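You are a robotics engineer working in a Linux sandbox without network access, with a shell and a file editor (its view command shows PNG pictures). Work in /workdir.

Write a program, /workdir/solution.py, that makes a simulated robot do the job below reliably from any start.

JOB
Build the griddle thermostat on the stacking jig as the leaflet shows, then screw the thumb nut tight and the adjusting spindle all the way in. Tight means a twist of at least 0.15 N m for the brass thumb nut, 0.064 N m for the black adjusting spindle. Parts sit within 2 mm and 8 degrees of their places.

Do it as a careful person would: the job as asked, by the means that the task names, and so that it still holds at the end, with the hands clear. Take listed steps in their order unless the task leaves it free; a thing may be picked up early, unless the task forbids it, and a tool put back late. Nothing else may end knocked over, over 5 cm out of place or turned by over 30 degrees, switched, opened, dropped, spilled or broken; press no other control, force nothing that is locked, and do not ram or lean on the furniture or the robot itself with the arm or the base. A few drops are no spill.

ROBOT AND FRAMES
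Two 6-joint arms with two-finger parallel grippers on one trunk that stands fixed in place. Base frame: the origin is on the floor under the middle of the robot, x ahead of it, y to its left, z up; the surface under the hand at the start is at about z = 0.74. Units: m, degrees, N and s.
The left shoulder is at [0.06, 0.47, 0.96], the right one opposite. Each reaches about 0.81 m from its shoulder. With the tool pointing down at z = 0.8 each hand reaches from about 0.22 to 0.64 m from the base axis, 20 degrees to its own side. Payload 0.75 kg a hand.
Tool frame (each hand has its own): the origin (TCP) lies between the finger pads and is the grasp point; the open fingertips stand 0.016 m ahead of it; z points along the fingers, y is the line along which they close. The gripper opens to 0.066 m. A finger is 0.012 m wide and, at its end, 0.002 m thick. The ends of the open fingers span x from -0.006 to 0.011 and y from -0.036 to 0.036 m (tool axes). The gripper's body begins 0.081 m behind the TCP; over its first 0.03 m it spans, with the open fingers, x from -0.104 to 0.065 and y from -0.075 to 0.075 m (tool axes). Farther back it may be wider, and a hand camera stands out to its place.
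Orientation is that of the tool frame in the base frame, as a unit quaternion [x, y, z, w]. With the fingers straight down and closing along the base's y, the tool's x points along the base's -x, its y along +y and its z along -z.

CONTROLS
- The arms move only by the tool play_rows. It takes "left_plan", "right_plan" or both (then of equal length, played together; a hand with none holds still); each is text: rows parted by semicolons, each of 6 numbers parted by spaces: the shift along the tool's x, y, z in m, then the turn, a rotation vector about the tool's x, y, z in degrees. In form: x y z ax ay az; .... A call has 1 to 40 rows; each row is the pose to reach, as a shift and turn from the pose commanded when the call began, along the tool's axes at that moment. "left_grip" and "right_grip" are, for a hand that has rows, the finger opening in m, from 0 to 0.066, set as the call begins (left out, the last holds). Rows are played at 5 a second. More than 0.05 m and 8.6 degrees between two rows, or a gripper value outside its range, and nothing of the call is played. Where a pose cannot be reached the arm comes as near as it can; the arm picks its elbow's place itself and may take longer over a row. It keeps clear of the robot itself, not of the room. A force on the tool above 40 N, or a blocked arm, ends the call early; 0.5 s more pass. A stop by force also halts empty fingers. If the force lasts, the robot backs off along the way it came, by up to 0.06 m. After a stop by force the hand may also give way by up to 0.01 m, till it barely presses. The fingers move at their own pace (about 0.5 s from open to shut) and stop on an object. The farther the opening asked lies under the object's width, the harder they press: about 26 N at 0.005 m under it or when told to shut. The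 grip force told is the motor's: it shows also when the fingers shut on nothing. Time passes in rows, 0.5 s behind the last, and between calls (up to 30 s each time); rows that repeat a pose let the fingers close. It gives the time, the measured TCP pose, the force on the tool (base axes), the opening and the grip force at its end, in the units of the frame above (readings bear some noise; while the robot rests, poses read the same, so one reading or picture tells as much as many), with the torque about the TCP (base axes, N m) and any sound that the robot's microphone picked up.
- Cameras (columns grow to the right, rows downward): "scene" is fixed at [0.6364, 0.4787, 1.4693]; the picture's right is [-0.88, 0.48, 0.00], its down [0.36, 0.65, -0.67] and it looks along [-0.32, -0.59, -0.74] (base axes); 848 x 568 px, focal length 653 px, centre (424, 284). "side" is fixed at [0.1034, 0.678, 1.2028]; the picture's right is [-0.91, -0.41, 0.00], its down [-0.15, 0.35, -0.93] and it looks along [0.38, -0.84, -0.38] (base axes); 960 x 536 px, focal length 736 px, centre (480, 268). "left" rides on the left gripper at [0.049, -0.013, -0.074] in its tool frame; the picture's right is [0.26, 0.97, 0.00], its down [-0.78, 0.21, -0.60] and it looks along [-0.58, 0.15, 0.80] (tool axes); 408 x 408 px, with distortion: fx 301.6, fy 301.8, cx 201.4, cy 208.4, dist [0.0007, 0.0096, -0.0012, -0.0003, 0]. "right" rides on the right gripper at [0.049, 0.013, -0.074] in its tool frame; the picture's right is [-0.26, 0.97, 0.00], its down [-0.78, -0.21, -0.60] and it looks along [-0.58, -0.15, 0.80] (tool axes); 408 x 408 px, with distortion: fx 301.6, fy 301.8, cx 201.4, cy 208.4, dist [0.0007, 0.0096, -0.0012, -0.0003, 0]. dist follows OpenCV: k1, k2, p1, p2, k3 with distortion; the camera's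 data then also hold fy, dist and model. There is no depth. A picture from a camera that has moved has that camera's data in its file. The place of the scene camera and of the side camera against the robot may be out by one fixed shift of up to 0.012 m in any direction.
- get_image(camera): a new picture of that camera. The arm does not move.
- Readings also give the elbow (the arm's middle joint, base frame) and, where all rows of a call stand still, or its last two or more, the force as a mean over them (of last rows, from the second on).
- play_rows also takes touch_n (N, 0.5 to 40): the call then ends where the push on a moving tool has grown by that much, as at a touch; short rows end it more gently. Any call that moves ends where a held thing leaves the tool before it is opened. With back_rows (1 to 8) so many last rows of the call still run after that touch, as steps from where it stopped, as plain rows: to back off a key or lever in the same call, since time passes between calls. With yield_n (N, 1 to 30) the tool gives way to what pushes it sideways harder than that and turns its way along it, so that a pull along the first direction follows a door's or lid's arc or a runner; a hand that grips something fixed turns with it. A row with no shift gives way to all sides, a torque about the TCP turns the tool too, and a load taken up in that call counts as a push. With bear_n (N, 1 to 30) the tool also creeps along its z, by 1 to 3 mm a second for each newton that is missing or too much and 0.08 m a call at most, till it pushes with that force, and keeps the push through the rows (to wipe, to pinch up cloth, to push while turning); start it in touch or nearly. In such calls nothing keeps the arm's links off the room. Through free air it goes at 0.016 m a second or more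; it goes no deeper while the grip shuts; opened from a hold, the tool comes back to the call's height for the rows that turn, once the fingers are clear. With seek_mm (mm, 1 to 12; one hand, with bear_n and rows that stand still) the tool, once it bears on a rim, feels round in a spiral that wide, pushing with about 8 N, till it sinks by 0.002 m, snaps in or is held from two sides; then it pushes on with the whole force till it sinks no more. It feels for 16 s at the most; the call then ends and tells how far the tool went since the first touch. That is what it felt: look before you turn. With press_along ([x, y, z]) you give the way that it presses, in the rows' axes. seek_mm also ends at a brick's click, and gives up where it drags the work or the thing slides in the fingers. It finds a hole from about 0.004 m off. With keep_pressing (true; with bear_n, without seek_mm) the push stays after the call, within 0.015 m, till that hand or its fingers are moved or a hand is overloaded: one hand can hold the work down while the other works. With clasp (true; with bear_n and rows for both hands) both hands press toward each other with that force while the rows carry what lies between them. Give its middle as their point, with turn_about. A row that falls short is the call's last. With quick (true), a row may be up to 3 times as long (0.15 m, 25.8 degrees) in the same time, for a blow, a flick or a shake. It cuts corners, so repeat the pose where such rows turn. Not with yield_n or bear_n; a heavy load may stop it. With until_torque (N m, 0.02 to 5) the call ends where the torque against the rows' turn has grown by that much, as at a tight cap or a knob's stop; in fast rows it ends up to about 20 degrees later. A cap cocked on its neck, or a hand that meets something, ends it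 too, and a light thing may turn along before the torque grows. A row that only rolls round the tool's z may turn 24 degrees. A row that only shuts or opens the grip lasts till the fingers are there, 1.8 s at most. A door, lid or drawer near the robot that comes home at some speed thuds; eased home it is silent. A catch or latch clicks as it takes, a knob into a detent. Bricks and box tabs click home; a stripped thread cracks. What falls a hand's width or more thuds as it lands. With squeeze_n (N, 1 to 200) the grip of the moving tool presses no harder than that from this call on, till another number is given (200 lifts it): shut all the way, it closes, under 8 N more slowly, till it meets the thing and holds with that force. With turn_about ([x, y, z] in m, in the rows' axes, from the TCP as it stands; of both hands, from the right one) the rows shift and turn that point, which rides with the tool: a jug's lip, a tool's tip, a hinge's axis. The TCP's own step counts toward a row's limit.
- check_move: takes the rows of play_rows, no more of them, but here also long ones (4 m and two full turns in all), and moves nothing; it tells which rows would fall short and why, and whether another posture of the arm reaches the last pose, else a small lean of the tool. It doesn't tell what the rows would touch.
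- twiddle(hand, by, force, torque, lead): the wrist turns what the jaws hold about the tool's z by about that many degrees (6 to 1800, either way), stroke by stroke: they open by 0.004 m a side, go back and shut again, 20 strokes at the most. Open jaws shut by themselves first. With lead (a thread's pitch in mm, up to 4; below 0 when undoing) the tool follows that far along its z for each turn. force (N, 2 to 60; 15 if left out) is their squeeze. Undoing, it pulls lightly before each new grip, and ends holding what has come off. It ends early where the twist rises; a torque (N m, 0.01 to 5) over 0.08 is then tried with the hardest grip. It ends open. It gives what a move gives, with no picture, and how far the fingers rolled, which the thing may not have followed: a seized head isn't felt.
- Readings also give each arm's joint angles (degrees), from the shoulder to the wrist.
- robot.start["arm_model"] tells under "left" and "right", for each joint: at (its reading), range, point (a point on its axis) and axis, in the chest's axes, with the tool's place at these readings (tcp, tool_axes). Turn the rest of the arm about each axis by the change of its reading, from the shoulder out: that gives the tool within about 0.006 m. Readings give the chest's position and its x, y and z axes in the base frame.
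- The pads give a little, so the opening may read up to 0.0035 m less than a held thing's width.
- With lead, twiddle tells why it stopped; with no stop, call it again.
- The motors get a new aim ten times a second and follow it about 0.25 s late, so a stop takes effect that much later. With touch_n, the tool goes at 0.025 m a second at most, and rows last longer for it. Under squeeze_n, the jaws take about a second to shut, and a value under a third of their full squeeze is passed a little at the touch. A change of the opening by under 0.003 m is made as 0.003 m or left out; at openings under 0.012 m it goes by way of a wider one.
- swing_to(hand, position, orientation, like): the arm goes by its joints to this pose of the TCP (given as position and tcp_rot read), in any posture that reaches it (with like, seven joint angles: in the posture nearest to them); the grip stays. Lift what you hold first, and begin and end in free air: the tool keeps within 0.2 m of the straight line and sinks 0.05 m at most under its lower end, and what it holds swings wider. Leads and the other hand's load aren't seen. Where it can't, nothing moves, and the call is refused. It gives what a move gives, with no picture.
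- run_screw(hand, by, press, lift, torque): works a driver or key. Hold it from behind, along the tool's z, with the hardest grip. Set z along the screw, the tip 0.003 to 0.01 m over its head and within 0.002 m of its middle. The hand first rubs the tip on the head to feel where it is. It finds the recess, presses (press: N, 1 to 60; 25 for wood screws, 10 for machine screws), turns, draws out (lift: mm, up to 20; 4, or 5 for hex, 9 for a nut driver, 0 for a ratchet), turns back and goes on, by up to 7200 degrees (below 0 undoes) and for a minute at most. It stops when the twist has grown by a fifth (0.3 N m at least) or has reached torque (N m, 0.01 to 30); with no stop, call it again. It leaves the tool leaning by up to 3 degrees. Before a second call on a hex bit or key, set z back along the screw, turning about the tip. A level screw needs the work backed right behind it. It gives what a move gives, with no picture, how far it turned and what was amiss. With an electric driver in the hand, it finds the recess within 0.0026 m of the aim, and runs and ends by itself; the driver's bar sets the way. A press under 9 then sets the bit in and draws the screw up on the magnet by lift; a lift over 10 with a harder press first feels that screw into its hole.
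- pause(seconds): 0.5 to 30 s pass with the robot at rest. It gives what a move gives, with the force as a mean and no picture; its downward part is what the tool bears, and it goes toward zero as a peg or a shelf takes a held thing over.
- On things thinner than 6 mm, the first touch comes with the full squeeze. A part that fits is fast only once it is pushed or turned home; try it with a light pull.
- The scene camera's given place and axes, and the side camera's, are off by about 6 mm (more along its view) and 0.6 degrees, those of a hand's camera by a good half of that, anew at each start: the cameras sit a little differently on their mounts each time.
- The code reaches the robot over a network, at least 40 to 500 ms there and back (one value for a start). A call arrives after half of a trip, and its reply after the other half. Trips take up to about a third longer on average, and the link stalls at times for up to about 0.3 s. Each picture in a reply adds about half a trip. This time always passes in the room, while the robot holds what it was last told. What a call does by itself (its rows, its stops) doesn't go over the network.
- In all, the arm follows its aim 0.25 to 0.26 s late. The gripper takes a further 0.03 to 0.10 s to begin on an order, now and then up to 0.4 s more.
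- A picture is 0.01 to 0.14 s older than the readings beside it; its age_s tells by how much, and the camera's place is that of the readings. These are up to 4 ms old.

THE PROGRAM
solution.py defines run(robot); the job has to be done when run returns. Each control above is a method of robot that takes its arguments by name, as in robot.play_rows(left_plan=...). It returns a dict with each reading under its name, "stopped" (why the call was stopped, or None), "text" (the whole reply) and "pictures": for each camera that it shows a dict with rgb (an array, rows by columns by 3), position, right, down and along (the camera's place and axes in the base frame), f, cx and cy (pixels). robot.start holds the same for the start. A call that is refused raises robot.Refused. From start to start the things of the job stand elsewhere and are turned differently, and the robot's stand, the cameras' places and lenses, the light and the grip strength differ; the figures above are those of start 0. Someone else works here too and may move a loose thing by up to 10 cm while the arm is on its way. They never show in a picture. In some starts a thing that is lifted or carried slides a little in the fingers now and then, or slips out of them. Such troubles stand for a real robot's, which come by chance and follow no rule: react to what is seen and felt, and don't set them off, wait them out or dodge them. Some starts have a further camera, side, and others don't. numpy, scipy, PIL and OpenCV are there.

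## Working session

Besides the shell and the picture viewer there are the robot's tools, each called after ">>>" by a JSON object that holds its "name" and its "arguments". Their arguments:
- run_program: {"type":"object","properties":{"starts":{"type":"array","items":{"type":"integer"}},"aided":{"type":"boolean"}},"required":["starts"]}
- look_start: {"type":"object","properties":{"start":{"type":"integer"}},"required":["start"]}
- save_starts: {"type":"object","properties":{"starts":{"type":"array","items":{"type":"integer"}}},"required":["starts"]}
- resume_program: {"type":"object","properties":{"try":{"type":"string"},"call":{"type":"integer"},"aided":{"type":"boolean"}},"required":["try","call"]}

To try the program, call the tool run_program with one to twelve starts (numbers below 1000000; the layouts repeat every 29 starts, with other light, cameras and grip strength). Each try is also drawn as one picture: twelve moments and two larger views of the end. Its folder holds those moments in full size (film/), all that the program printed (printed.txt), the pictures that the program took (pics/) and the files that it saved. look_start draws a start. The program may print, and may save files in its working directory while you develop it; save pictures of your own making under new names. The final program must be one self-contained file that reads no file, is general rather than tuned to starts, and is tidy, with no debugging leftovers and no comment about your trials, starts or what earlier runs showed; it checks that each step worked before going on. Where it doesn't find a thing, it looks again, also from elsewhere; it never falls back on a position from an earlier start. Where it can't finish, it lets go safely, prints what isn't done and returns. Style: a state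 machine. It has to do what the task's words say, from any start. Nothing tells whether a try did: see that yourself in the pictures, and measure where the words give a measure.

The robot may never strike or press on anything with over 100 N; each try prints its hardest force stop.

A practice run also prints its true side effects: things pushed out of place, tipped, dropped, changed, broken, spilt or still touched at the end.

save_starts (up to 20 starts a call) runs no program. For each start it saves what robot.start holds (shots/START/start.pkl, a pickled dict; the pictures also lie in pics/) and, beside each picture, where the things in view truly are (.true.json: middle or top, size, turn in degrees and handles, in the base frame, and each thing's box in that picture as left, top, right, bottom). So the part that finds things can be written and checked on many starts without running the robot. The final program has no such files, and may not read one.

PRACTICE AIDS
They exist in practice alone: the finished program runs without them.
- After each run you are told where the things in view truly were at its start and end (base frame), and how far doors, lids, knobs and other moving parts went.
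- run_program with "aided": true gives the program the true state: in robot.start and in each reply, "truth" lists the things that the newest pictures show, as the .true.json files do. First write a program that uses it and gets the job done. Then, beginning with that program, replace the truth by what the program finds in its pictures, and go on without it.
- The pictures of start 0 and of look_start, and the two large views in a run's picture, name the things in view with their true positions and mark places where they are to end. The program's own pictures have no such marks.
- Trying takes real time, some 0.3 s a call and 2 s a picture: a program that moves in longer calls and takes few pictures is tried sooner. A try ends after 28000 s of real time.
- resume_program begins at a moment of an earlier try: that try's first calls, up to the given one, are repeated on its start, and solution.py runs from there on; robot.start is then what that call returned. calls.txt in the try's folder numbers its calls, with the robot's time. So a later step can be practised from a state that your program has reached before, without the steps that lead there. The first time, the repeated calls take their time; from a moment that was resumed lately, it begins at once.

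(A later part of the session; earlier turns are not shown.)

```bash
cd /workdir && cat dev/live.py dev/wrap.py dev/ck.py dev/lib.py dev/t21.py; cat solution.py; df -h /workdir | tail -1; du -sh runs
```

```text
"""dev wrapper: logging + checkpoints around src"""
import lib
from lib import *
import io,traceback,resource
class Rob:
    def __init__(s,r):s.r=r;s.start=r.start;s.n=0;s.Refused=r.Refused;s.truth={};s.t=0;s.pic=None
    def __getattr__(s,k):
        if k.startswith('__'):raise AttributeError(k)
        f=getattr(s.r,k)
        def g(**kw):
            o=f(**kw);s.n+=1;s.last=o;s.t=o.get('t',s.t)
            if k=='get_image':s.truth=o.get('truth') or []
            else:
                x=[l for l in o['text'].split('\n') if l.strip() and(':' not in l or l.split(':')[0].split('_')[0].split(' ')[0] not in('t','left','right','chest'))]
                if x or o['stopped']:L('   !! n%d'%s.n,o['stopped'],x)
            return o
        return g
LOG=None;R=None;NL=[0]
def L(*a):
    if LOG is None:return
    if LOG.tell()>3e6:os._exit(1)
    print(*a,file=LOG,flush=True)
lib.print=L
def V(d):return '['+' '.join('%.1f'%x for x in d)+']'
def wrap_(cls,name,f):
    o=getattr(cls,name);setattr(cls,name,lambda s,*a,**k:f(o,s,*a,**k))
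JOB=[None]
def observe(o,s,view,arm):
    T0=arm.camera;p=JOB[0].part;P0=p.own if p else None;m=o(s,view,arm)
    if JOB[0].cur not in('survey_fixtures','survey_parts','judge'):
        L('    look',NL[0],arm.name[0],'cam',V(gap(arm.camera,T0)*U6),'part',V(gap(p.own,P0)*U6) if p else '',' '.join('%s%s %.2f'%('*'*(t is p),t.kind[:5],x) for t,x in m.items() if t is p or x<.35))
    pickle.dump((NL[0],JOB[0].cur,cv2.imencode('.jpg',view.rgb,[1,93])[1],view.T,view.f,view.c,[(t.kind,t.T) for t in s.things],arm.name,arm.tool,arm.opening),LOOKS);LOOKS.flush();NL[0]+=1
    return m
wrap_(Belief,'observe',observe)
def glide(o,s,T,*a,**k):
    o(s,T,*a,**k);r=s.reply;L('    glide n%d'%R.n,s.name[0],'err',V(gap(s.tool,T)*U6),'F',V(r[s.name+'_ft_force']),'op %.1f'%(s.opening*1e3),'ease %.0f'%s.ease(T))
wrap_(Arm,'glide',glide)
def dip(o,s,mouth):
    n=R.n;ok=o(s,mouth);L('    dip',ok,'trims',R.n-n-1,V((apply(s.part.T,s.steps[0].lead)-mouth)*1e3),'F',V(s.arm.reply[s.arm.name+'_ft_force']));return ok
wrap_(Job,'dip',dip)
def find(o,s,kinds,shots,*a,**k):
    t0=time.process_time();F=o(s,kinds,shots,*a,**k)
    L('   find',len(kinds),'in',len(shots),':','; '.join('%s %s y%.0f t%.0f'%(t.kind,V(apply(t.T,t.shape.centre)*1e3),yaw_of(t.T)/DEG,tilt_of(t.T)/DEG) for t in F),'%.1fs'%(time.process_time()-t0));return F
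wrap_(Bench,'find',find)
def finds(o,s,*a):
    F=o(s,*a)
    if JOB[0].cur=='locate':L('     finds',' | '.join('%s y%.0f t%.0f c%.2f e%.2f w%.2f'%(V(apply(f.T,s.shape.centre)*1e3),yaw_of(f.T)/DEG,tilt_of(f.T)/DEG,f.colour,f.edges,f.worth) for f in F[:3]))
    return F
wrap_(Search,'finds',finds)
def presence(o,s,*a):
    r=o(s,*a);L('     presence %.2f'%r);return r
wrap_(Bench,'presence',presence)
TQ=['']
def play(o,s,aims,grip=None,**k):
    try:o(s,aims,grip,**k)
    finally:
        j=JOB[0]
        if j.cur=='stroke' and grip==0:
            r=s.reply;F=np.array(r[s.name+'_ft_force']);M=np.array(r[s.name+'_torque'])+cross(s.tool[:3,3]-j.part.T[:3,3],F)
            TQ[0]='F%s Mz %.3f grip %.1f op %.1f'%(V(F),M[2],r[s.name+'_gripper_force'],s.opening*1e3)
wrap_(Arm,'play',play)
SH={id(v):k for k,v in SHAPES.items()}
class Pk(pickle.Pickler):
    def persistent_id(s,o):
        if isinstance(o,Rob):return 'robot'
        if o is getattr(R,'Refused',1):return 'refused'
        if isinstance(o,Shape):return SH.get(id(o))
        if isinstance(o,Step):return 'step%d'%STEPS.index(o)
class Un(pickle.Unpickler):
    def persistent_load(s,k):return R if k=='robot' else getattr(R,'Refused',Stuck) if k=='refused' else STEPS[int(k[4:])] if k[:4]=='step' else SHAPES[k]
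def enter(o,s,state):
    s.cur=state.__name__;p=s.part
    if s.cur not in('stroke','judge','next_step'):L('== %s n%d t%.0f cpu%.0f'%(s.cur,R.n,R.t,time.process_time()),s.steps[0].kind if s.steps else '',p.kind if p else '')
    if s.cur in('choose','thread','screw','hand_over','pick','check'):
        for a in s.arms:a.reply={k:v for k,v in a.reply.items() if k!='pictures'}
        with open('ck%d_%s.pkl'%(R.n,s.cur),'wb') as f:Pk(f).dump((s,NL[0]))
    nxt=o(s,state);c=s.carry
    if s.cur=='judge':L('   STROKE n%d turns %.2f h %.2f gently %d'%(R.n,s.turns,s.height_of_part()*1e3,s.gently),TQ[0]) if s.part else 0
    if s.cur=='check':L('CHECK',p.kind,V(gap(p.T,s.seat(s.steps[0]))*U6),nxt.__name__)
    if s.cur=='survey_fixtures':L('   shifts',[V(a.shift*1e3) for a in s.arms],'bases',[V((a.base[:3,3]-a.shoulder)*1e3) for a in s.arms])
    if s.cur in('plan','route') and c:
        g=c.grip.T;L('   carry',c.route,c.arm.name,'score %.1f'%c.score,'tip',V(apply(g,TIP)*1e3),'z',np.round(g[:3,2],2),'w%.0f'%(c.grip.width*1e3),'to',V(c.to[:3,3]*1e3),'y%.0f'%(yaw_of(c.to)/DEG))
    return nxt
wrap_(Job,'enter',enter)
def go(robot,ck=None,stop=None):
    global LOG,R,LOOKS
    LOG=open('log.txt','w');LOOKS=open('looks.pkl','wb');R=Rob(robot)
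    if ck:
        job,NL[0]=Un(open(ck,'rb')).load();R.n=int(os.path.basename(ck)[2:].split('_')[0])
        for a in job.arms:a.read(robot.start)
        first=job.cur;job.start=getattr(job,first)
    else:job=Job(R)
    JOB[0]=job
    if stop:
        e=Job.enter
        Job.enter=lambda s,st:None if stop(s,st.__name__) else e(s,st)
    try:job.run()
    except Exception:L(traceback.format_exc());print(traceback.format_exc()[-300:])
    print('left',[s.kind for s in job.steps],'n',R.n,'cpu %.0f'%time.process_time(),'MB',resource.getrusage(0).ru_maxrss>>10,'repeats',{'%d%s'%(11-k[0],k[1]):v for k,v in job.visits.items() if v>1 and k[1] not in('choose','judge','plan','locate')})
"""wrap.py 'full starts' [ck] -> dev solution.py; starts not listed stop before screwing"""
import sys
open('/workdir/solution.py','w').write('''import os,sys
os.environ['OPENBLAS_NUM_THREADS']='1'
sys.path.insert(0,'/workdir/dev')
import live
FULL=%r
def stop(job,name):return name=='screw' and FULL!='all' and os.getcwd().split('start')[-1].split('_')[0] not in FULL.split()
def run(robot):live.go(robot,ck=%r,stop=stop)
'''%(sys.argv[1],sys.argv[2] if len(sys.argv)>2 else None))
"""helpers: load checkpoints and looks offline"""
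import live
from lib import *
def load_ck(path):
    r=live.Un(open(path,"rb")).load();live.JOB[0]=r[0];return r
def looks(run):
    f=open('/workdir/runs/'+run+'/looks.pkl','rb')
    while 1:
        try:yield pickle.load(f)
        except Exception:return
def view_of(l):
    n,cur,jpg,T,ff,c,th,arm,tool,op=l[:10]
    return View(dict(rgb=cv2.imdecode(jpg,1),f=ff,cx=c[0],cy=c[1],right=T[:3,0],down=T[:3,1],along=T[:3,2],position=T[:3,3]))
from builtins import print
import sys,pickle,glob,json,os,time
sys.path.insert(0,'/workdir/dev')
from plot import *
for f in sorted(glob.glob('/workdir/src/*.py')):exec(compile(open(f).read(),f,'exec'))
np.set_printoptions(suppress=True,linewidth=200,precision=2)
NAMES={'stud bracket':'bracket','grey bimetal strip':'bimetal','brown ceramic tube':'tube','white ceramic ring':'ring','brass contact spring':'brass','copper contact spring':'copper','steel top bridge':'bridge','brass thumb nut':'nut','black adjusting spindle':'spindle'}
SHIFT={2:(.05,0),24:(.05,0),23:(.1,0),3:(0,-.05),6:(0,-.05),7:(0,-.05),10:(0,-.05),15:(0,-.05),20:(0,-.1),26:(0,-.2)}
U6=np.array([1e3]*3+[57.296]*3)
def truth(start):
    th={}
    for f in glob.glob(f'/workdir/shots/{start%29}/pics/*.true.json'):
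        for t in json.load(open(f))['things']:
            if t['name'] in NAMES:th[(t['name'],tuple(t['centre']))]=t
    return list(th.values())
def true_pose(t):
    n=NAMES[t['name']];sh=SHAPES[n];R=rot_z(t['yaw']*DEG);c=(sh.P.min(0)+sh.P.max(0))/2
    if n=='spindle':R=rot_z((t['yaw']-90)*DEG)@rot_y(t['tilt']*DEG)
    if n=='copper':R=R@rot_y(-t['tilt']*DEG)
    return pose(np.array(t['centre'])-R@c,R)
def seed(B,start):
    off=np.r_[SHIFT.get(start%29,(0,0)),0];Rm=rot_z(-np.pi/2);out={}
    for n,p in(('jig',(0.492,-0.008,0.754)),('rack',(0.472,0.176,0.74)),('tray',(0.492,-0.230,0.74))):
        out[n]=[B.add(Thing(n,pose(p+off,Rm)),spread_of((2,2,.05),(.03,.03,.5)))]
    for t in truth(start):
        n=NAMES[t['name']];T=true_pose(t);flat=t['tilt']==0
        if flat:T[2,3]=t['foot_top_z'][0]
        out.setdefault(n,[]).append(B.add(Thing(n,T),spread_of((1,1,.15),(.2,.2,2)) if flat else spread_of(1.5,3)))
    return out
def draw(view,bodies,scale=2,box=None,gamma=0.8):
    im=cv2.resize((255*(view.rgb/255.)**gamma).astype(np.uint8),None,fx=scale,fy=scale,interpolation=cv2.INTER_CUBIC)
    items=[b[:2] for b in bodies]
    for k,(sh,T) in enumerate(items):
        if (T[:3,3]-view.T[:3,3])@view.T[:3,2]<0:continue
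        t=Trace(view,sh,T,[o for j,o in enumerate(items) if j!=k])
        for u in t.uv:cv2.circle(im,tuple(np.round(((u+0.5)*scale-0.5)*16).astype(int)),int(8+2*scale),(255,0,0),-1,cv2.LINE_AA,4)
    if box is not None:
        x,y,r=[int(v*scale) for v in box];im=cv2.copyMakeBorder(im,r,r,r,r,0);x=np.clip(x,0,im.shape[1]-2*r);y=np.clip(y,0,im.shape[0]-2*r);im=im[y:y+2*r,x:x+2*r]
    return im
from sv import *
STACK=(('bracket',0),('bimetal',2.5),('tube',3.7),('ring',3.7),('brass',11.7),('ring',12.8),('copper',20.8),('ring',21.9),('bridge',30.1),('nut',32.57),('spindle',23.7))
def tp(t,k):
    T=true_pose(t);n=NAMES[t['name']];sh=SHAPES[n];c=np.array(t['centre'])
    if n=='bridge' and t['tilt']>3:
        R={7:rot_x(-42*DEG),14:rot_x(-34*DEG),26:rot_y(13*DEG),17:rot_y(10*DEG),24:rot_y(8*DEG)}.get(k,rot_x(np.pi)@rot_y(11*DEG));R=rot_z(t['yaw']*DEG)@R;T=pose(c-R@sh.centre,R)
    if n=='tube' and t['tilt']>45:R=rot_z((t['yaw']-90)*DEG)@rot_y(np.pi/2);T=pose(c-R@sh.centre,R)
    return T
st=pickle.load(open('/workdir/shots/0/start.pkl','rb'))
for k in [int(a) for a in sys.argv[1:]]:
    A=[Arm(Fake(st),h) for h in('left','right')];off=np.r_[SHIFT.get(k,(0,0)),0];Rm=rot_z(-np.pi/2)
    TH=[Thing(n,pose(p+off,Rm)) for n,p in(('jig',(0.492,-0.008,0.754)),('rack',(0.472,0.176,0.74)),('tray',(0.492,-0.230,0.74)))]
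    lf=[t for f in glob.glob(f'/workdir/shots/{k}/pics/*.true.json') for t in json.load(open(f))['things'] if t['name']=='leaflet']
    if lf:TH.append(Thing('leaflet',pose(lf[0]['centre'][:2]+[.74],rot_z(lf[0]['yaw']*DEG))))
    G=Ground(TH[:3]);loose=[Thing(NAMES[t['name']],tp(t,k)) for t in truth(k)]
    for t in loose:t.own[2,3]-=G.gaps(t.shape,t.T[None])[0]
    TH+=loose;out=[];t0=time.time()
    for kind,z in STACK:
        c=[t for t in loose if t.kind==kind]
        if not c:out.append(kind+' unseen');continue
        p=c[0];loose.remove(p);goal=TH[0].T@pose([44*MM*(kind=='spindle'),0,z*MM]);c=plan_carry(A,p,goal,TH)
        if c is None:
            O=[t for t in TH if t is not p];S1,S2=Stance(A,kind,p.T,O),Stance(A,kind,goal,O,seat=True);n=[(S.scores>-99).sum() for S in(S1,S2)]
            out.append('%s NONE %s yaw %.0f reach %s best %.0f %.0f'%(kind,np.round(p.T[:3,3],3),yaw_of(p.T)/DEG,np.array(n),Carry(S1).score,Carry(S2).score))
        elif c.route!='goal' or c.score<-11 or kind in STRIPS and c.grip.width!=.016:
            out.append('%s %s %s %.0f w%.0f h%.0f'%(kind,c.route,c.arm.name[0],c.score,c.grip.width*1e3,(c.to-goal)[2,3]*1e3*(c.route=='goal')))
            if 0:
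                p.holder=c.arm;p.own=inv(c.grip.T);g,air=plan_handover([a for a in A if a is not c.arm][0],p,c.grip.width,goal,TH);p.holder=None
                out.append('air %s'%(None if g is None else [np.round(x,2).tolist() for x in(apply(c.grip.T,TIP)*1e3,apply(g.T,TIP)*1e3,air[:3,3],(air@c.grip.T)[:3,2],(air@g.T)[:3,2])]))
        p.own=goal
        if kind in("nut","spindle") and 0:s=Strokes(A,kind,goal,5.5 if kind=='nut' else 28,[t for t in TH if t is not p]);out.append('[%s %.0f° l%.0f]'%(s.arm.name[0],(s.arc[0]-s.arc[-1])/DEG,np.arcsin(s.grip.T[2,0])/DEG) if s.score>-np.inf else '[NO STROKES]')
    print(k,'; '.join(out),'%.0fs'%(time.time()-t0),flush=True)
import os,sys
os.environ['OPENBLAS_NUM_THREADS']='1'
sys.path.insert(0,'/workdir/dev')
import live
FULL='all'
def stop(job,name):return name=='screw' and FULL!='all' and os.getcwd().split('start')[-1].split('_')[0] not in FULL.split()
def run(robot):live.go(robot,ck=None,stop=stop)
/dev/vda        252G  3.9G   78G   5% /
2.0G	runs
```

```bash
cd /workdir && cat src/e_belief.py && ls runs/027_start75 runs/027_start60
```

```text
# ---------------------------------------------------------------- what is believed of arms and things

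def spread_of(shift, turn):
    """Six standard deviations from mm and degrees, each given as one number or as three."""
    return np.r_[np.broadcast_to(shift, 3) * MM, np.broadcast_to(turn, 3) * DEG]


def lever(arm):
    """Carries a nudge over to a point that lies this far from its centre."""
    A = np.eye(6)
    A[:3, 3:] = -skew(arm)
    return A


def both(R):
    return np.kron(np.eye(2), R)


class Thing:
    """A part or fixture. Its pose is kept in the base frame, or in the tool frame while it is held."""

    def __init__(self, kind, T):
        self.kind, self.shape = kind, SHAPES[kind]
        self.own, self.holder, self.at, self.fixed = T, None, None, kind not in GRIPS

    @property
    def T(self):
        return self.holder.tool @ self.own if self.holder else self.own

    @property
    def ground(self):
        """Whether loose parts may lie on it."""
        return self.fixed and self.kind != 'leaflet'

    def state(self):
        return self.own

    def set(self, state, d):
        self.own = nudged(state, d)


class Belief:
    """One Gaussian over the errors of both arms and the poses of all things, fed with pictures."""

    SLOTS = 18
    TRACE_NOISE = np.diag(spread_of(0.08, 0.12) ** 2)

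    def __init__(self, arms):
        self.arms, self.things = arms, []
        self.P = np.eye(len(arms) * 24 + self.SLOTS * 6)
        self.first = np.ones(len(self.P))
        for k, arm in enumerate(arms):
            arm.at = np.arange(24) + 24 * k
            self.reset(arm.at, arm.DOUBT)
            arm.belief = self

    def reset(self, at, sigma):
        self.P[at], self.P[:, at] = 0, 0
        self.P[at, at] = self.first[at] = sigma ** 2

    def soften(self):
        """Forgets most of what the pictures told, so that they can be fitted once more."""
        self.P = np.linalg.inv(0.1 * np.linalg.inv(self.P) + np.diag(0.9 / self.first))

    def add(self, thing, sigma):
        used = {t.at[0] for t in self.things}
        thing.at = np.arange(6) + next(k for k in range(48, len(self.P), 6) if k not in used)
        self.things.append(thing)
        self.reset(thing.at, sigma)
        return thing

    def drop(self, thing):
        self.things.remove(thing)
        self.reset(thing.at, np.ones(6))

    def put(self, thing, T, sigma, holder=None, on=None):
        """Sets a thing's pose anew: held in a hand, resting on another thing, or alone."""
        thing.own, thing.holder = T, holder
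        self.reset(thing.at, sigma)
        if on is not None:
            A = lever(T[:3, 3] - on.T[:3, 3])
            self.P[thing.at] += A @ self.P[on.at]
            self.P[:, thing.at] += self.P[:, on.at] @ A.T

    def loosen(self, thing, sigma):
        self.P[thing.at, thing.at] += sigma ** 2

    def fade(self, at, keep, sigma):
        self.P[at] *= keep
        self.P[:, at] *= keep
        self.P[at, at] += (1 - keep ** 2) * sigma ** 2

    def effect(self, thing, holder, point):
        """How the unknowns nudge a thing, or the hand that holds it, about a point."""
        A = np.zeros((6, len(self.P)))
        if holder:
            A[:, holder.at] = holder.effect(point)
        if thing:
            A[:, thing.at] = lever(point - thing.T[:3, 3]) @ both(holder.tool[:3, :3] if holder else np.eye(3))
        return A

    def bodies(self):
        """All that may show in a picture: shape, pose, thing and holder."""
        found = [(t.shape, t.T, t, t.holder) for t in self.things]
        for arm in self.arms:
            for side, shapes in FINGERS.items():
                found += [(s, arm.finger_pose(side), None, arm) for s in shapes]
        return found

    def traces(self, view, arm):
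        bodies = self.bodies()
        eye = view.T[:3, 3]
        near = [k for k, (shape, T, _, _) in enumerate(bodies)
                if unit(apply(T, shape.centre) - eye) @ view.T[:3, 2]
                > np.cos(0.8 + np.arcsin(min(1, shape.reach / norm(apply(T, shape.centre) - eye))))]
        found = []
        for k in near:
            shape, T, thing, holder = bodies[k]
            if norm(T[:3, 3] - eye) > 0.45 or shape.step > 0.01:
                continue
            trace = Trace(view, shape, T, [bodies[j][:2] for j in near if j != k])
            if thing is None:
                trace.weight = 1.0 * ((trace.own[:, 2] > -0.022) & (norm(trace.own_out) > 0))
            if np.count_nonzero(trace.weight > 0.5) >= 6:
                trace.body, trace.thing, trace.centre = k, thing, trace.P.mean(0)
                trace.A = self.effect(thing, holder, trace.centre) - arm.camera_effect(trace.centre, len(self.P))
                found.append(trace)
        return found

    def align(self, view, arm, thing, T):
        """Takes in, roughly, that a picture shows a thing at this pose as reckoned from the view's."""
        centre = apply(thing.T, thing.shape.centre)
        seen = arm.camera @ inv(view.T) @ T
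        sideways = np.linalg.svd([centre - arm.camera[:3, 3]])[2][1:]
        pick = np.r_[np.c_[sideways, np.zeros((2, 3))], [[0, 0, 0, 0, 0, 1]]]
        A = pick @ (self.effect(thing, None, centre) - arm.camera_effect(centre, len(self.P)))
        to_centre = pose(thing.shape.centre)
        gain = self.P @ A.T @ np.linalg.inv(A @ self.P @ A.T + np.diag([2 * MM, 2 * MM, DEG]) ** 2)
        d = gain @ pick @ gap(seen @ to_centre, thing.T @ to_centre)
        self.P = self.P - gain @ A @ self.P
        for node in self.arms + self.things:
            node.set(node.state(), d[node.at])

    def observe(self, view, arm):
        """Fits all that shows in a hand camera's picture. Gives each thing's match (0 to 1)."""
        states, P = [n.state() for n in self.arms + self.things], self.P
        matches = self.fit(view, arm, states)
        if max((match for thing, match in matches.items() if thing.kind in FIXTURES), default=1) < 0.42:
            P[arm.at[18:], arm.at[18:]] += spread_of(3, 0.3) ** 2
            self.P = P
            matches = self.fit(view, arm, states)
        view.forget()
        return matches

    def fit(self, view, arm, states):
        nodes = self.arms + self.things

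        def move_to(d):
            for node, state in zip(nodes, states):
                node.set(state, d[node.at])
            view.T = arm.camera

        move_to(np.zeros(len(self.P)))
        d = self.first_guess(view, arm, move_to)
        traces = self.traces(view, arm)
        matches = {}
        for _ in range(2):
            d, H = self.settle(traces, d, move_to)
            matches.update({t.thing: t.quality for t in traces if t.thing})
            poor = [t for t in traces if t.quality < 0.3]
            if not poor:
                break
            traces = [t for t in traces if t not in poor]
        P = np.linalg.inv(H)
        self.P = (P + P.T) / 2
        return matches

    def first_guess(self, view, arm, move_to):
        """Slides each outline over the picture as far as it may be off, the largest first."""
        P, d = self.P.copy(), np.zeros(len(self.P))
        traces = self.traces(view, arm)
        for trace in sorted(traces, key=lambda t: (t.thing is not None, -t.weight.sum())):
            C = (trace.centre - view.T[:3, 3]) @ view.T[:3, :3]
            A = np.c_[np.eye(2), -C[:2] / C[2]] @ view.T[:3, :3].T @ trace.A[:3] * view.f / C[2]
            doubt = np.sqrt(np.linalg.eigvalsh(A @ P @ A.T)[1])
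            if doubt < 2:
                continue
            trace.place(self.bodies()[trace.body][1])
            shift, match = best_shift(trace, int(min(3 * doubt, 55)), doubt)
            if match > 0.25:
                gain = P @ A.T @ np.linalg.inv(A @ P @ A.T + np.eye(2) * (1 + doubt / 15) ** 2)
                d, P = d + gain @ shift, P - gain @ A @ P
                move_to(d)
        self.guess = P
        return d

    def settle(self, traces, d, move_to):
        prior = np.linalg.inv(self.P)
        for t in traces:
            J = t.jacobian(t.centre)
            t.first = np.clip(1.5 * np.sqrt(np.mean(np.sum(J @ (t.A @ self.guess @ t.A.T) * J, 1))), 1.2, 6)
        for share in np.linspace(0, 1, 8):
            H, g = prior.copy(), -prior @ d
            bodies = self.bodies()
            for t in traces:
                t.place(bodies[t.body][1])
                spread = t.first * (0.8 / t.first) ** share
                offset, weight = t.measure(spread)
                J = t.jacobian(t.centre)
                weighted = J.T * (weight * 0.3 / spread ** 2)
                damp = np.linalg.inv(np.eye(6) + weighted @ J @ self.TRACE_NOISE)
                H += t.A.T @ damp @ weighted @ J @ t.A
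                g += t.A.T @ damp @ weighted @ offset
                t.quality = t.match @ t.weight / t.weight.sum()
            d = d + np.linalg.solve(H, g)
            move_to(d)
        return d, H
runs/027_start60:
calls.txt
ck105_thread.pkl
ck125_check.pkl
ck129_choose.pkl
ck137_pick.pkl
ck148_thread.pkl
ck180_check.pkl
ck85_choose.pkl
ck91_pick.pkl
film
film.png
log.txt
looks.pkl
pics
printed.txt
solution.py

runs/027_start75:
calls.txt
ck106_pick.pkl
ck117_thread.pkl
ck142_check.pkl
ck146_choose.pkl
ck154_pick.pkl
ck167_choose.pkl
ck173_pick.pkl
ck184_thread.pkl
ck205_check.pkl
ck209_choose.pkl
ck215_pick.pkl
ck228_thread.pkl
ck250_check.pkl
ck254_choose.pkl
ck260_pick.pkl
ck271_thread.pkl
ck292_check.pkl
ck296_choose.pkl
ck304_pick.pkl
ck316_thread.pkl
ck342_check.pkl
ck346_choose.pkl
ck354_pick.pkl
ck365_thread.pkl
ck383_check.pkl
ck387_choose.pkl
ck393_pick.pkl
ck98_choose.pkl
film
film.png
log.txt
looks.pkl
pics
printed.txt
solution.py
```

```bash
cd /workdir && tail -25 runs/027_start75/log.txt | cut -c1-220; echo; grep -n "STROKE\|== screw\|== check\|CHECK\|!!" runs/027_start62/log.txt | sed -n '/screw/,$p' | cut -c1-170 | tail -75
```

```text
     finds [533.1 47.2 746.2] y122 t4 c0.79 e0.83 w1.17 | [533.2 47.2 745.9] y122 t3 c0.79 e0.81 w1.16 | [533.0 47.2 746.4] y122 t4 c0.79 e0.83 w1.15
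   find 1 in 2 : copper [533.1 47.2 746.2] y122 t4 0.8s
    look 180 r cam [-0.6 0.2 -0.4 0.1 -0.1 -0.0] part [0.0 0.0 0.0 0.0 0.0 0.0] 
    look 181 r cam [-0.3 -0.2 -0.1 0.0 -0.0 0.0] part [0.0 0.0 0.0 0.0 0.0 0.0] ring 0.27
== plan n393 t918 cpu71 copper copper
   carry table left score -2.2 tip [21.0 0.0 -1.3] z [-0.34  0.   -0.94] w16 to [521.8 80.0 741.5] y180
== pick n393 t918 cpu72 copper copper
    glide n398 l err [0.6 -0.2 1.1 -0.2 -0.1 0.1] F [3.7 -3.4 0.5] op 25.7 ease 15
    look 182 l cam [-0.0 0.1 -0.3 -0.0 -0.0 0.0] part [0.2 0.0 0.0 0.0 0.0 0.0] ring 0.24 *coppe 0.84
    glide n400 l err [0.9 -1.1 -0.4 -0.1 -0.1 0.1] F [3.3 -2.2 -1.1] op 25.7 ease 16
    look 183 l cam [0.1 0.1 -0.1 -0.0 0.0 0.0] part [0.0 -0.0 0.1 0.0 0.1 -0.0] ring 0.09 *coppe 0.81
    glide n402 l err [0.5 -0.2 0.5 0.1 -0.1 -0.1] F [3.4 -1.8 -0.7] op 25.7 ease 16
    glide n403 l err [-0.1 -0.0 0.2 -0.0 0.0 0.1] F [-2.1 2.1 0.5] op 25.7 ease 16
    glide n405 l err [1.7 -1.1 -0.3 -0.3 -0.3 0.2] F [7.3 -5.9 -0.9] op 14.8 ease 16
    look 184 l cam [-0.3 0.3 -0.5 -0.1 -0.1 0.0] part [1.6 -0.1 -0.1 -1.3 1.0 -0.5] ring 0.18 ring 0.26 *coppe 0.85
== route n406 t953 cpu73 copper copper
== give_up n406 t953 cpu76 copper copper
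Not done: copper, ring, bridge, nut, spindle
    glide n407 l err [0.6 -0.8 1.0 -0.3 -0.4 0.1] F [7.3 -5.7 -0.5] op 14.8 ease 15
    look 185 l cam [0.1 -0.1 0.3 0.1 0.0 -0.0] part [0.0 -0.0 -0.0 -0.4 -0.1 0.1] ring 0.30 *coppe 0.85
    glide n411 l err [-0.3 2.1 -1.9 0.1 0.2 0.0] F [2.1 -1.2 -0.9] op 14.8 ease 14
    glide n412 l err [0.6 1.0 0.6 -0.0 0.1 0.1] F [2.9 -2.5 -0.4] op 14.8 ease 14
    glide n413 l err [0.7 1.0 1.6 0.0 0.1 0.1] F [-4.5 4.5 0.4] op 14.8 ease 14
    glide n415 l err [0.4 -0.4 1.7 -0.0 0.1 0.1] F [-0.3 -0.6 -0.5] op 21.8 ease 13
== finish n415 t978 cpu76 copper copper

457:CHECK nut [-0.1 0.2 0.0 -0.3 0.7 0.2] screw
458:== screw n526 t1071 cpu77 nut nut
465:   STROKE n537 turns 0.36 h 38.45 gently 0 F[-6.5 -12.0 1.6] Mz 0.148 grip 28.7 op 22.8
466:   STROKE n540 turns 0.72 h 38.02 gently 0 F[-5.1 -9.4 0.1] Mz 0.143 grip 28.7 op 22.2
467:   STROKE n543 turns 1.08 h 37.69 gently 0 F[-5.6 -11.1 2.1] Mz 0.200 grip 28.9 op 22.8
468:   STROKE n546 turns 1.43 h 37.37 gently 0 F[-6.4 -12.0 0.7] Mz 0.143 grip 28.8 op 22.5
469:   STROKE n549 turns 1.79 h 37.01 gently 0 F[-6.2 -10.8 0.4] Mz 0.156 grip 29.1 op 22.2
470:   STROKE n552 turns 2.15 h 36.70 gently 0 F[-4.9 -10.4 -0.3] Mz 0.173 grip 29.3 op 22.8
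471:   STROKE n555 turns 2.51 h 36.37 gently 0 F[-6.1 -11.1 1.0] Mz 0.150 grip 28.3 op 22.2
472:   STROKE n558 turns 2.87 h 35.99 gently 0 F[-6.7 -10.9 1.7] Mz 0.099 grip 29.1 op 22.8
473:   STROKE n561 turns 3.23 h 35.68 gently 0 F[-6.8 -10.6 1.1] Mz 0.077 grip 29.3 op 22.5
474:   STROKE n564 turns 3.58 h 35.27 gently 0 F[-5.8 -9.8 1.1] Mz 0.171 grip 29.0 op 22.2
475:   STROKE n567 turns 3.94 h 35.00 gently 0 F[-6.6 -11.2 2.4] Mz 0.189 grip 28.3 op 22.8
476:   STROKE n570 turns 4.30 h 34.67 gently 0 F[-6.6 -9.8 0.8] Mz 0.150 grip 29.2 op 22.2
477:   STROKE n573 turns 4.66 h 34.10 gently 0 F[-0.1 -0.6 0.6] Mz 0.092 grip 29.7 op 22.8
478:   STROKE n576 turns 5.02 h 33.70 gently 0 F[-6.8 -10.4 0.6] Mz 0.162 grip 28.5 op 22.5
479:   STROKE n579 turns 5.38 h 33.32 gently 0 F[-5.9 -10.8 1.9] Mz 0.198 grip 28.8 op 22.2
480:   STROKE n582 turns 5.73 h 32.94 gently 0 F[-5.9 -10.1 2.3] Mz 0.161 grip 29.2 op 22.8
481:   STROKE n585 turns 5.85 h 32.79 gently 0 F[7.8 5.7 -3.9] Mz 0.107 grip 29.1 op 22.2
482:   STROKE n588 turns 5.96 h 32.80 gently 0 F[8.1 7.3 -3.7] Mz 0.157 grip 28.4 op 22.2
483:   STROKE n591 turns 6.08 h 32.74 gently 0 F[7.5 5.5 -4.0] Mz 0.189 grip 29.1 op 22.2
484:   STROKE n594 turns 6.19 h 32.72 gently 1 F[7.5 5.1 -3.1] Mz 0.250 grip 29.5 op 21.9
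485:   STROKE n597 turns 6.30 h 32.74 gently 1 F[9.0 7.1 -3.8] Mz 0.337 grip 29.6 op 22.5
486:   STROKE n600 turns 6.42 h 32.64 gently 1 F[9.1 7.2 -3.5] Mz 0.385 grip 29.4 op 22.2
488:   STROKE n604 turns 6.53 h 32.66 gently 1 F[6.1 5.0 -4.6] Mz 0.384 grip 28.9 op 22.2
526:== check n641 t1466 cpu87 spindle spindle
531:CHECK spindle [-0.1 -0.0 -0.8 -1.0 -0.1 0.1] screw
532:== screw n645 t1474 cpu87 spindle spindle
541:   STROKE n660 turns 0.39 h 30.32 gently 0 F[-9.5 -10.3 0.2] Mz 0.068 grip 11.0 op 24.9
542:   STROKE n663 turns 0.78 h 30.08 gently 1 F[-8.9 -11.0 1.0] Mz 0.019 grip 10.5 op 24.3
543:   STROKE n666 turns 0.90 h 30.10 gently 1 F[11.2 10.4 -1.3] Mz 0.026 grip 11.3 op 24.3
544:   STROKE n669 turns 1.01 h 30.15 gently 1 F[11.9 10.4 -1.7] Mz 0.073 grip 10.4 op 24.6
545:   STROKE n672 turns 1.13 h 30.15 gently 1 F[11.4 10.3 -2.9] Mz 0.011 grip 10.8 op 24.9
547:   STROKE n676 turns 1.24 h 30.11 gently 1 F[9.6 9.0 -3.9] Mz 0.056 grip 10.7 op 25.2
548:== check n676 t1577 cpu89 spindle spindle
553:CHECK spindle [-0.2 0.0 -1.6 -0.3 -0.9 0.5] screw
554:== screw n680 t1583 cpu90 spindle spindle
563:   STROKE n693 turns 0.40 h 29.21 gently 0 F[-9.1 -9.4 -0.4] Mz 0.071 grip 11.4 op 25.2
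564:   STROKE n696 turns 0.80 h 28.95 gently 1 F[3.2 2.8 4.8] Mz 0.068 grip 11.2 op 25.2
565:   STROKE n699 turns 0.92 h 28.92 gently 1 F[4.8 5.4 -4.5] Mz 0.058 grip 11.7 op 25.2
566:   STROKE n702 turns 1.03 h 28.84 gently 0 F[9.6 8.1 -2.5] Mz 0.060 grip 11.2 op 24.6
567:   STROKE n705 turns 1.43 h 28.62 gently 1 F[-7.7 -8.7 1.2] Mz 0.055 grip 11.8 op 24.3
568:   STROKE n708 turns 1.55 h 28.49 gently 0 F[-2.8 -2.2 -4.9] Mz 0.046 grip 11.0 op 24.3
569:   STROKE n711 turns 1.95 h 28.20 gently 0 F[1.4 0.9 3.5] Mz 0.001 grip 10.2 op 24.6
570:   STROKE n714 turns 2.35 h 27.89 gently 1 F[-6.4 -6.3 1.8] Mz 0.062 grip 10.6 op 24.3
571:   STROKE n717 turns 2.47 h 27.81 gently 0 F[-1.5 0.2 -4.8] Mz 0.055 grip 11.2 op 24.3
572:   STROKE n720 turns 2.87 h 27.42 gently 0 F[-9.4 -9.6 0.4] Mz 0.035 grip 10.2 op 24.6
573:   STROKE n723 turns 3.27 h 27.07 gently 0 F[-9.2 -9.9 1.0] Mz 0.066 grip 10.5 op 24.3
574:   STROKE n726 turns 3.67 h 26.74 gently 1 F[-9.1 -11.2 1.2] Mz 0.036 grip 10.8 op 24.3
575:   STROKE n729 turns 3.78 h 26.62 gently 0 F[11.6 9.8 -2.8] Mz 0.054 grip 11.1 op 24.3
576:   STROKE n732 turns 4.18 h 26.31 gently 0 F[-8.6 -11.4 0.7] Mz 0.033 grip 10.8 op 24.6
577:   STROKE n735 turns 4.58 h 25.85 gently 0 F[-8.6 -10.6 0.2] Mz 0.050 grip 10.0 op 24.3
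578:   !! n736 stopped in row 31 (right hand): the torque grew by the amount asked; the commanded pose is now the measured one ['stopped in row 31 (right hand): the torqu
579:   STROKE n739 turns 4.98 h 25.55 gently 1 F[1.0 2.6 -0.4] Mz 0.053 grip 11.3 op 24.3
580:   STROKE n742 turns 5.10 h 25.62 gently 1 F[11.2 9.7 -2.8] Mz 0.175 grip 10.9 op 24.9
581:   STROKE n745 turns 5.22 h 25.56 gently 1 F[10.7 10.3 -2.3] Mz 0.221 grip 12.8 op 24.9
582:   STROKE n748 turns 5.33 h 25.59 gently 1 F[10.2 10.1 -2.3] Mz 0.192 grip 12.1 op 24.9
584:   STROKE n752 turns 5.45 h 25.63 gently 1 F[10.2 8.8 -2.6] Mz 0.236 grip 12.3 op 24.9
```

```bash
cd /workdir && for s in 59 67 69 70 74 76 84; do echo "--- $s"; awk '/== screw/{k=$6" "$7} /STROKE/{print k,$4,$6,$8,$(NF-4)} /torque grew/{print "STOP"} /== check/{print "CHECK"}' runs/027_start$s/log.txt | awk '/nut/{n=n" "$3"/"$4"/"$NF} /spindle/{s=s" "$3"/"$4"/"$NF; f=1} /STOP|CHECK/{if(f)s=s" "$1; else if(n)n=n" "$1} END{print substr(n,length(n)-230); print s}'; done
```

```text
--- 59
.167 4.44/34.35/0.138 4.78/34.00/0.189 5.13/33.66/0.199 5.47/33.41/0.219 5.81/32.96/0.211 5.92/32.91/0.115 6.04/32.98/0.154 6.15/32.94/0.162 6.26/32.79/0.279 6.38/32.80/0.087 6.49/32.82/0.097 6.61/32.79/0.131 6.72/32.75/0.121 CHECK
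 0.39/29.90/0.117 0.78/29.66/0.078 0.90/29.47/0.103 1.29/29.18/0.085 1.68/28.85/0.075 1.80/28.73/0.044 2.19/28.26/0.041 2.58/28.02/0.102 2.69/27.89/0.046 3.08/27.43/0.120 3.48/26.98/0.122 3.87/26.62/0.130 4.26/26.28/0.103 4.37/26.25/0.083 4.77/25.81/0.137 5.16/25.52/0.065 5.27/25.35/0.092 5.66/25.03/0.101 5.78/24.88/0.088 5.89/24.73/0.073 6.01/24.83/0.140 6.12/24.86/0.124 6.23/24.90/0.132 6.35/24.81/0.123 6.46/24.76/0.142
--- 67
4.78/34.12/0.148 5.13/33.83/0.172 5.47/33.49/0.112 5.81/33.22/0.190 STOP 6.12/32.99/0.077 6.23/32.89/0.252 6.35/32.83/0.117 6.46/32.84/0.314 6.57/32.80/0.246 6.69/32.79/0.298 6.80/32.85/0.256 6.91/32.84/0.278 7.03/32.81/0.298 CHECK
 0.39/30.21/0.105 0.78/29.86/0.083 1.18/29.50/0.074 1.57/29.22/0.108 1.68/29.08/0.092 2.07/28.72/0.078 2.46/28.35/0.145 2.86/28.00/0.085 3.25/27.68/0.096 3.36/27.60/0.081 3.75/27.16/0.032 4.15/26.88/0.096 4.26/26.81/0.094 4.65/26.48/0.092 5.04/26.17/0.123 5.16/26.06/0.096 5.55/25.71/0.100 5.94/25.36/0.175 STOP 6.04/25.30/-0.032 6.15/25.31/0.257 STOP 6.15/25.26/0.101 6.27/25.42/0.135 6.38/25.40/0.228
--- 69
.212 5.60/33.05/0.191 5.72/33.02/0.110 5.83/33.03/0.131 5.95/32.71/0.170 6.07/32.75/0.200 6.18/32.65/0.270 6.30/32.61/0.231 6.42/32.57/0.202 6.53/32.62/0.305 6.65/32.63/0.261 6.77/32.57/0.247 6.88/32.58/0.304 7.00/32.52/0.245 CHECK
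 0.39/30.02/0.115 0.78/29.72/0.042 0.90/29.69/0.060 1.01/29.60/0.025 1.40/29.17/0.085 1.80/28.88/0.074 1.91/28.80/0.061 2.30/28.45/0.067 2.69/28.10/0.028 2.81/28.03/0.092 3.20/27.71/0.018 3.59/27.47/0.061 3.70/27.40/0.050 3.82/27.30/0.053 4.21/27.00/0.022 4.60/26.56/0.109 4.99/26.23/0.103 5.11/26.09/0.032 5.50/25.68/0.101 5.89/25.26/0.055 STOP 5.99/25.19/0.003 6.10/25.26/0.168 STOP 6.12/25.12/0.003 6.23/25.27/0.166 STOP 6.25/25.22/0.000 6.36/25.28/0.163 6.48/25.31/0.158 6.59/25.34/0.153
--- 70
.090 5.48/32.95/0.126 5.60/32.89/0.120 5.72/32.87/0.157 5.83/32.64/0.153 5.95/32.49/0.174 6.07/32.50/0.198 6.18/32.47/0.266 6.30/32.33/0.244 6.42/32.31/0.260 6.53/32.33/0.244 6.65/32.48/0.263 6.77/32.45/0.192 6.88/32.42/0.311 CHECK
 0.39/30.02/0.136 0.78/29.72/0.078 0.90/29.72/0.081 1.01/29.71/0.061 1.13/29.68/0.048 1.24/29.67/0.095 CHECK 0.39/28.99/0.118 0.78/28.73/0.082 0.90/28.65/0.082 1.01/28.66/0.064 1.13/28.68/0.093 1.24/28.68/0.070 CHECK 0.40/27.57/0.013 0.80/27.33/0.096 0.92/27.31/0.069 1.03/27.25/0.051 1.15/27.10/0.058 1.55/26.76/0.102 1.95/26.44/0.089 2.07/26.36/0.044 2.47/26.05/0.074 2.87/25.65/0.043 3.27/25.21/0.109 STOP 3.60/24.83/-0.032 3.72/24.98/0.067 3.83/25.02/0.116 3.95/25.03/0.069 4.07/25.05/0.062
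--- 74
.161 4.44/34.33/0.181 4.78/34.04/0.185 5.13/33.72/0.203 5.47/33.38/0.178 5.81/32.93/0.215 5.92/33.05/0.175 6.04/33.04/0.217 6.15/32.98/0.203 6.26/32.86/0.157 6.38/32.84/0.301 6.49/32.79/0.288 6.61/32.80/0.248 6.72/32.80/0.320 CHECK
 0.39/29.99/0.107 0.78/29.71/0.096 0.90/29.61/0.089 1.29/29.25/0.146 1.68/28.89/0.097 2.07/28.52/0.071 2.46/28.21/0.057 2.58/28.10/0.093 2.97/27.70/0.146 3.36/27.40/0.039 3.48/27.30/0.142 3.87/26.93/0.141 4.26/26.58/0.112 4.65/26.24/0.149 4.77/26.11/0.076 5.16/25.77/0.127 5.55/25.40/0.134 5.94/25.02/0.192 6.05/25.05/-0.078 6.17/25.05/0.106 6.28/25.01/0.074 6.40/25.08/0.078
--- 76
.161 3.94/34.88/0.152 4.30/34.38/0.179 4.66/33.98/0.149 5.02/33.65/0.156 5.38/33.41/0.148 5.73/32.97/0.199 5.85/32.89/0.106 5.96/32.87/0.140 6.08/32.73/0.212 6.19/32.73/0.166 6.30/32.71/0.342 6.42/32.68/0.339 6.53/32.70/0.300 CHECK
 0.39/30.15/0.080 0.78/29.85/0.029 0.90/29.80/0.060 1.01/29.72/0.060 1.40/29.49/0.052 1.80/29.20/0.036 1.91/29.11/0.067 2.30/28.75/0.101 2.69/28.37/0.048 3.08/27.93/0.089 3.48/27.55/0.052 3.87/27.11/0.060 4.26/26.77/0.051 4.37/26.59/0.045 4.77/26.27/0.101 5.16/26.01/0.090 5.27/25.88/0.081 5.66/25.48/0.044 STOP 5.99/25.26/0.030 6.10/25.30/0.085 6.22/25.31/0.203 6.33/25.36/0.173 6.45/25.40/0.175
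--- 84
.062 4.77/33.89/0.048 4.88/33.83/0.070 5.27/33.45/0.045 5.66/33.05/0.059 5.78/33.03/0.120 5.89/33.05/0.130 6.01/33.11/0.122 6.12/32.97/0.200 6.23/32.88/0.241 6.35/32.63/0.311 6.46/32.62/0.243 6.58/32.70/0.280 6.69/32.90/0.184 CHECK
 0.40/29.89/0.006 0.80/29.71/0.056 0.92/29.58/0.097 1.03/29.63/0.074 1.15/29.63/0.050 CHECK 0.40/28.96/0.076 0.80/28.51/0.056 1.20/28.28/0.047 1.32/28.29/0.020 1.43/28.18/0.076 1.55/28.20/0.048 CHECK 0.40/27.40/0.073 0.80/27.15/0.051 0.92/27.21/0.053 1.03/27.11/0.026 1.15/27.10/0.063 CHECK 0.40/26.24/0.076 0.80/25.98/0.072 0.92/25.89/0.068 1.03/25.89/-0.000 1.43/25.58/0.047 1.83/25.29/0.006 1.95/25.27/0.060 2.07/25.16/0.055 STOP 2.20/25.19/0.009 2.32/25.35/0.092
```

```bash
cd /workdir && sed -n '/== pick n137/,/== plan n/p' runs/027_start60/log.txt | cut -c1-200 | head -90; cat dev/lk.py
```

```text
== pick n137 t352 cpu54 bimetal bimetal
    glide n140 l err [-0.4 -0.6 0.2 -0.0 0.0 -0.1] F [1.0 -1.0 0.1] op 16.3 ease 13
    look 93 l cam [-0.5 -0.1 -0.3 -0.0 0.1 -0.0] part [-0.0 0.0 0.0 -0.0 -0.0 0.0] *bimet 0.66
    glide n142 l err [-1.0 0.2 -0.4 0.2 0.1 -0.2] F [-1.6 0.2 -1.0] op 16.3 ease 12
    look 94 l cam [0.0 -0.2 -0.2 -0.0 0.0 0.0] part [-0.1 0.1 0.0 -0.1 -0.0 0.1] *bimet 0.64
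    glide n144 l err [-0.6 -0.8 0.3 -0.1 0.0 -0.2] F [2.3 -1.7 -0.4] op 16.3 ease 12
    glide n145 l err [-0.5 0.4 -0.3 0.3 0.2 -0.2] F [-2.0 -0.7 0.2] op 16.3 ease 12
    glide n147 l err [1.5 -1.0 1.5 -0.3 -0.1 0.3] F [4.1 -1.7 -2.0] op 5.7 ease 13
    look 95 l cam [-0.1 -0.2 0.1 -0.0 0.0 -0.0] part [-1.3 -0.6 1.5 -0.3 -2.3 -0.4] *bimet 0.68
== route n148 t383 cpu55 bimetal bimetal
   carry goal left score -9.6 tip [43.3 -0.1 5.1] z [ 0.53  0.31 -0.79] w7 to [542.8 -11.5 772.5] y-90
== thread n148 t383 cpu55 bimetal bimetal
    glide n149 l err [-0.4 1.1 -1.1 0.4 0.1 -0.1] F [-1.5 0.8 -0.5] op 5.7 ease 14
    glide n152 l err [0.0 -1.0 0.0 -0.1 -0.1 0.1] F [7.1 -7.9 -1.1] op 5.7 ease 14
    look 96 l cam [0.0 -0.4 -0.1 -0.0 -0.1 0.0] part [0.1 -0.1 0.2 -0.2 -0.1 -0.1] *bimet 0.66
    glide n154 l err [-3.0 -0.6 1.1 0.0 0.2 -0.3] F [-6.7 5.5 -0.8] op 5.7 ease 14
    look 97 l cam [-0.2 -0.2 -0.1 -0.0 -0.0 -0.0] part [0.0 -0.1 -0.0 -0.3 0.0 -0.1] *bimet 0.69
    glide n156 l err [-0.9 0.2 1.0 0.1 -0.1 -0.2] F [-7.3 6.4 -1.6] op 5.7 ease 14
    look 98 l cam [0.1 0.1 -0.2 0.0 -0.0 0.0] part [0.0 -0.1 -0.1 -0.2 -0.0 -0.0] *bimet 0.67
    dip True trims 5 [-1.1 0.6 -3.9] F [-7.9 7.8 3.8]
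== lower n163 t411 cpu56 bimetal bimetal
    look 99 l cam [-0.1 -0.1 -0.1 0.0 -0.0 -0.0] part [-0.0 0.0 -0.0 0.0 0.0 0.0] *bimet 0.21
    look 100 l cam [-0.0 -0.0 -0.0 0.0 -0.0 -0.0] part [0.2 0.0 -0.4 0.7 -0.3 0.3] *bimet 0.60
    glide n165 l err [0.9 -1.3 4.0 0.1 -0.2 0.0] F [9.6 -10.5 -2.0] op 5.7 ease 20
    glide n166 l err [0.1 -0.7 2.3 -0.2 -0.5 -0.1] F [3.7 -4.9 3.6] op 5.7 ease 20
    glide n167 l err [0.8 -1.8 5.6 -0.5 -0.5 0.0] F [-7.8 7.2 4.6] op 5.7 ease 20
    look 101 l cam [-0.0 -0.2 -0.1 -0.1 -0.0 0.0] part [0.0 0.0 -0.0 -0.0 -0.0 -0.0] *bimet 0.19
    look 102 l cam [0.0 -0.0 -0.0 -0.0 -0.0 -0.0] part [-0.2 -0.0 -0.2 0.9 1.6 0.2] *bimet 0.35
    glide n169 l err [-1.2 -0.0 1.8 -0.0 -0.0 -0.3] F [7.2 -6.2 -4.7] op 5.7 ease 8
    glide n170 l err [-0.6 0.8 1.5 -0.3 -0.2 -0.1] F [-4.8 2.7 3.6] op 5.7 ease 11
    glide n171 l err [-0.1 0.6 0.4 -0.1 -0.4 -0.2] F [-4.5 4.2 2.9] op 5.7 ease 9
    glide n172 l err [-0.0 0.2 -1.0 0.3 0.1 -0.1] F [-6.2 6.3 3.5] op 5.7 ease 8
    glide n173 l err [-0.5 -0.4 -0.4 0.3 -0.1 0.1] F [-5.3 3.2 3.3] op 5.7 ease 10
    glide n174 l err [-0.0 0.5 -0.7 0.3 0.2 0.0] F [6.0 -4.3 -4.5] op 5.7 ease 9
    glide n175 l err [0.8 -0.2 2.9 -0.2 0.2 0.2] F [-5.8 5.6 6.7] op 5.7 ease 7
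    glide n176 l err [1.2 -1.5 2.8 -0.3 -0.2 0.1] F [-4.5 2.2 4.3] op 5.7 ease 10
    glide n177 l err [0.1 -0.2 3.1 -0.1 -0.2 0.1] F [7.2 -5.1 -5.6] op 5.7 ease 9
    look 103 l cam [-0.5 0.0 -0.1 -0.0 -0.0 0.1] part [0.0 0.0 0.0 -0.0 -0.0 -0.0] *bimet 0.23
    look 104 l cam [-0.2 0.0 -0.0 0.0 -0.0 0.0] part [0.4 0.1 -0.1 0.6 0.6 -1.3] *bimet 0.37
    glide n180 l err [-1.1 0.8 -1.8 0.3 0.2 -0.1] F [-3.0 2.3 0.4] op 12.5 ease 11
== check n180 t438 cpu57 bimetal bimetal
    look 105 l cam [-0.1 0.2 -0.2 0.2 0.0 -0.1] part [-0.0 0.0 -0.0 -0.0 -0.0 0.0] *bimet 0.15
     presence 0.12
    look 106 l cam [-0.0 -0.2 0.1 -0.1 -0.0 -0.1] part [0.1 0.2 -1.4 2.8 2.3 1.7] *bimet 0.31
     presence 0.23
    look 107 l cam [-0.1 0.4 -0.2 -0.0 -0.0 -0.0] part [0.0 -0.0 -0.0 -0.0 -0.0 -0.0] *bimet 0.28
     presence 0.23
CHECK bimetal [0.1 -0.0 -1.4 2.8 2.3 1.8] locate
== locate n187 t451 cpu57 bimetal bimetal
    look 108 l cam [0.0 0.0 0.0 0.0 0.0 0.0] part [0.0 0.0 0.0 0.0 0.0 0.0] 
    look 109 r cam [-0.2 -0.2 -0.2 -0.0 0.0 0.0] part [0.0 0.0 0.0 0.0 0.0 0.0] 
     finds [538.5 -26.8 765.2] y-68 t18 c0.55 e0.59 w0.85 | [538.6 -26.8 765.2] y-68 t18 c0.55 e0.59 w0.84 | [538.5 -26.8 765.3] y-68 t19 c0.55 e0.59 w0.84
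   find 1 in 2 : bimetal [538.5 -26.8 765.2] y-68 t18 0.9s
    look 110 l cam [0.0 0.0 0.0 0.0 0.0 0.0] part [0.0 0.0 0.0 0.0 0.0 0.0] 
    look 111 r cam [-0.0 -0.0 -0.0 -0.0 0.0 0.0] part [0.0 0.0 0.0 0.0 0.0 0.0] 
== plan n195 t476 cpu59 bimetal bimetal
"""lk.py RUNDIR i j k ... -> v/a.png with overlays"""
from lib import *
d=glob.glob('/workdir/runs/'+sys.argv[1]+'*')[-1] if '/' not in sys.argv[1] else sys.argv[1];want=[a for a in sys.argv[2:] if a[0]!='-'];f=open(d+'/looks.pkl','rb');ims={};raw='-r' in sys.argv;big='-b' in sys.argv
while 1:
    try:n,cur,jpg,T,ff,c,th,arm,tool,op=pickle.load(f)
    except Exception:break
    if str(n) in want:
        v=View(dict(rgb=cv2.imdecode(jpg,1),f=ff,cx=c[0],cy=c[1],right=T[:3,0],down=T[:3,1],along=T[:3,2],position=T[:3,3]))
        B=[(SHAPES[k],P) for k,P in th if k!='leaflet']+[(FINGERS[s][0],tool@pose([0,s*op/2,0])) for s in(-1,1)]
        im=draw(v,[] if raw else B,2);im=im[100:660,128:688] if not big else cv2.resize(im,(560,560),interpolation=cv2.INTER_AREA)
        im=np.ascontiguousarray(im);cv2.putText(im,'%d %s'%(n,cur),(5,18),0,.6,(255,255,0),2);ims[str(n)]=im
grid([ims[w] for w in want if w in ims],min(3,len(ims)),'/workdir/v/a.png')
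```

```bash
cd /workdir/dev && export OPENBLAS_NUM_THREADS=1 && python3 lk.py 027_start60 97 98 99 100 102 104
```

```text
(no output)
```

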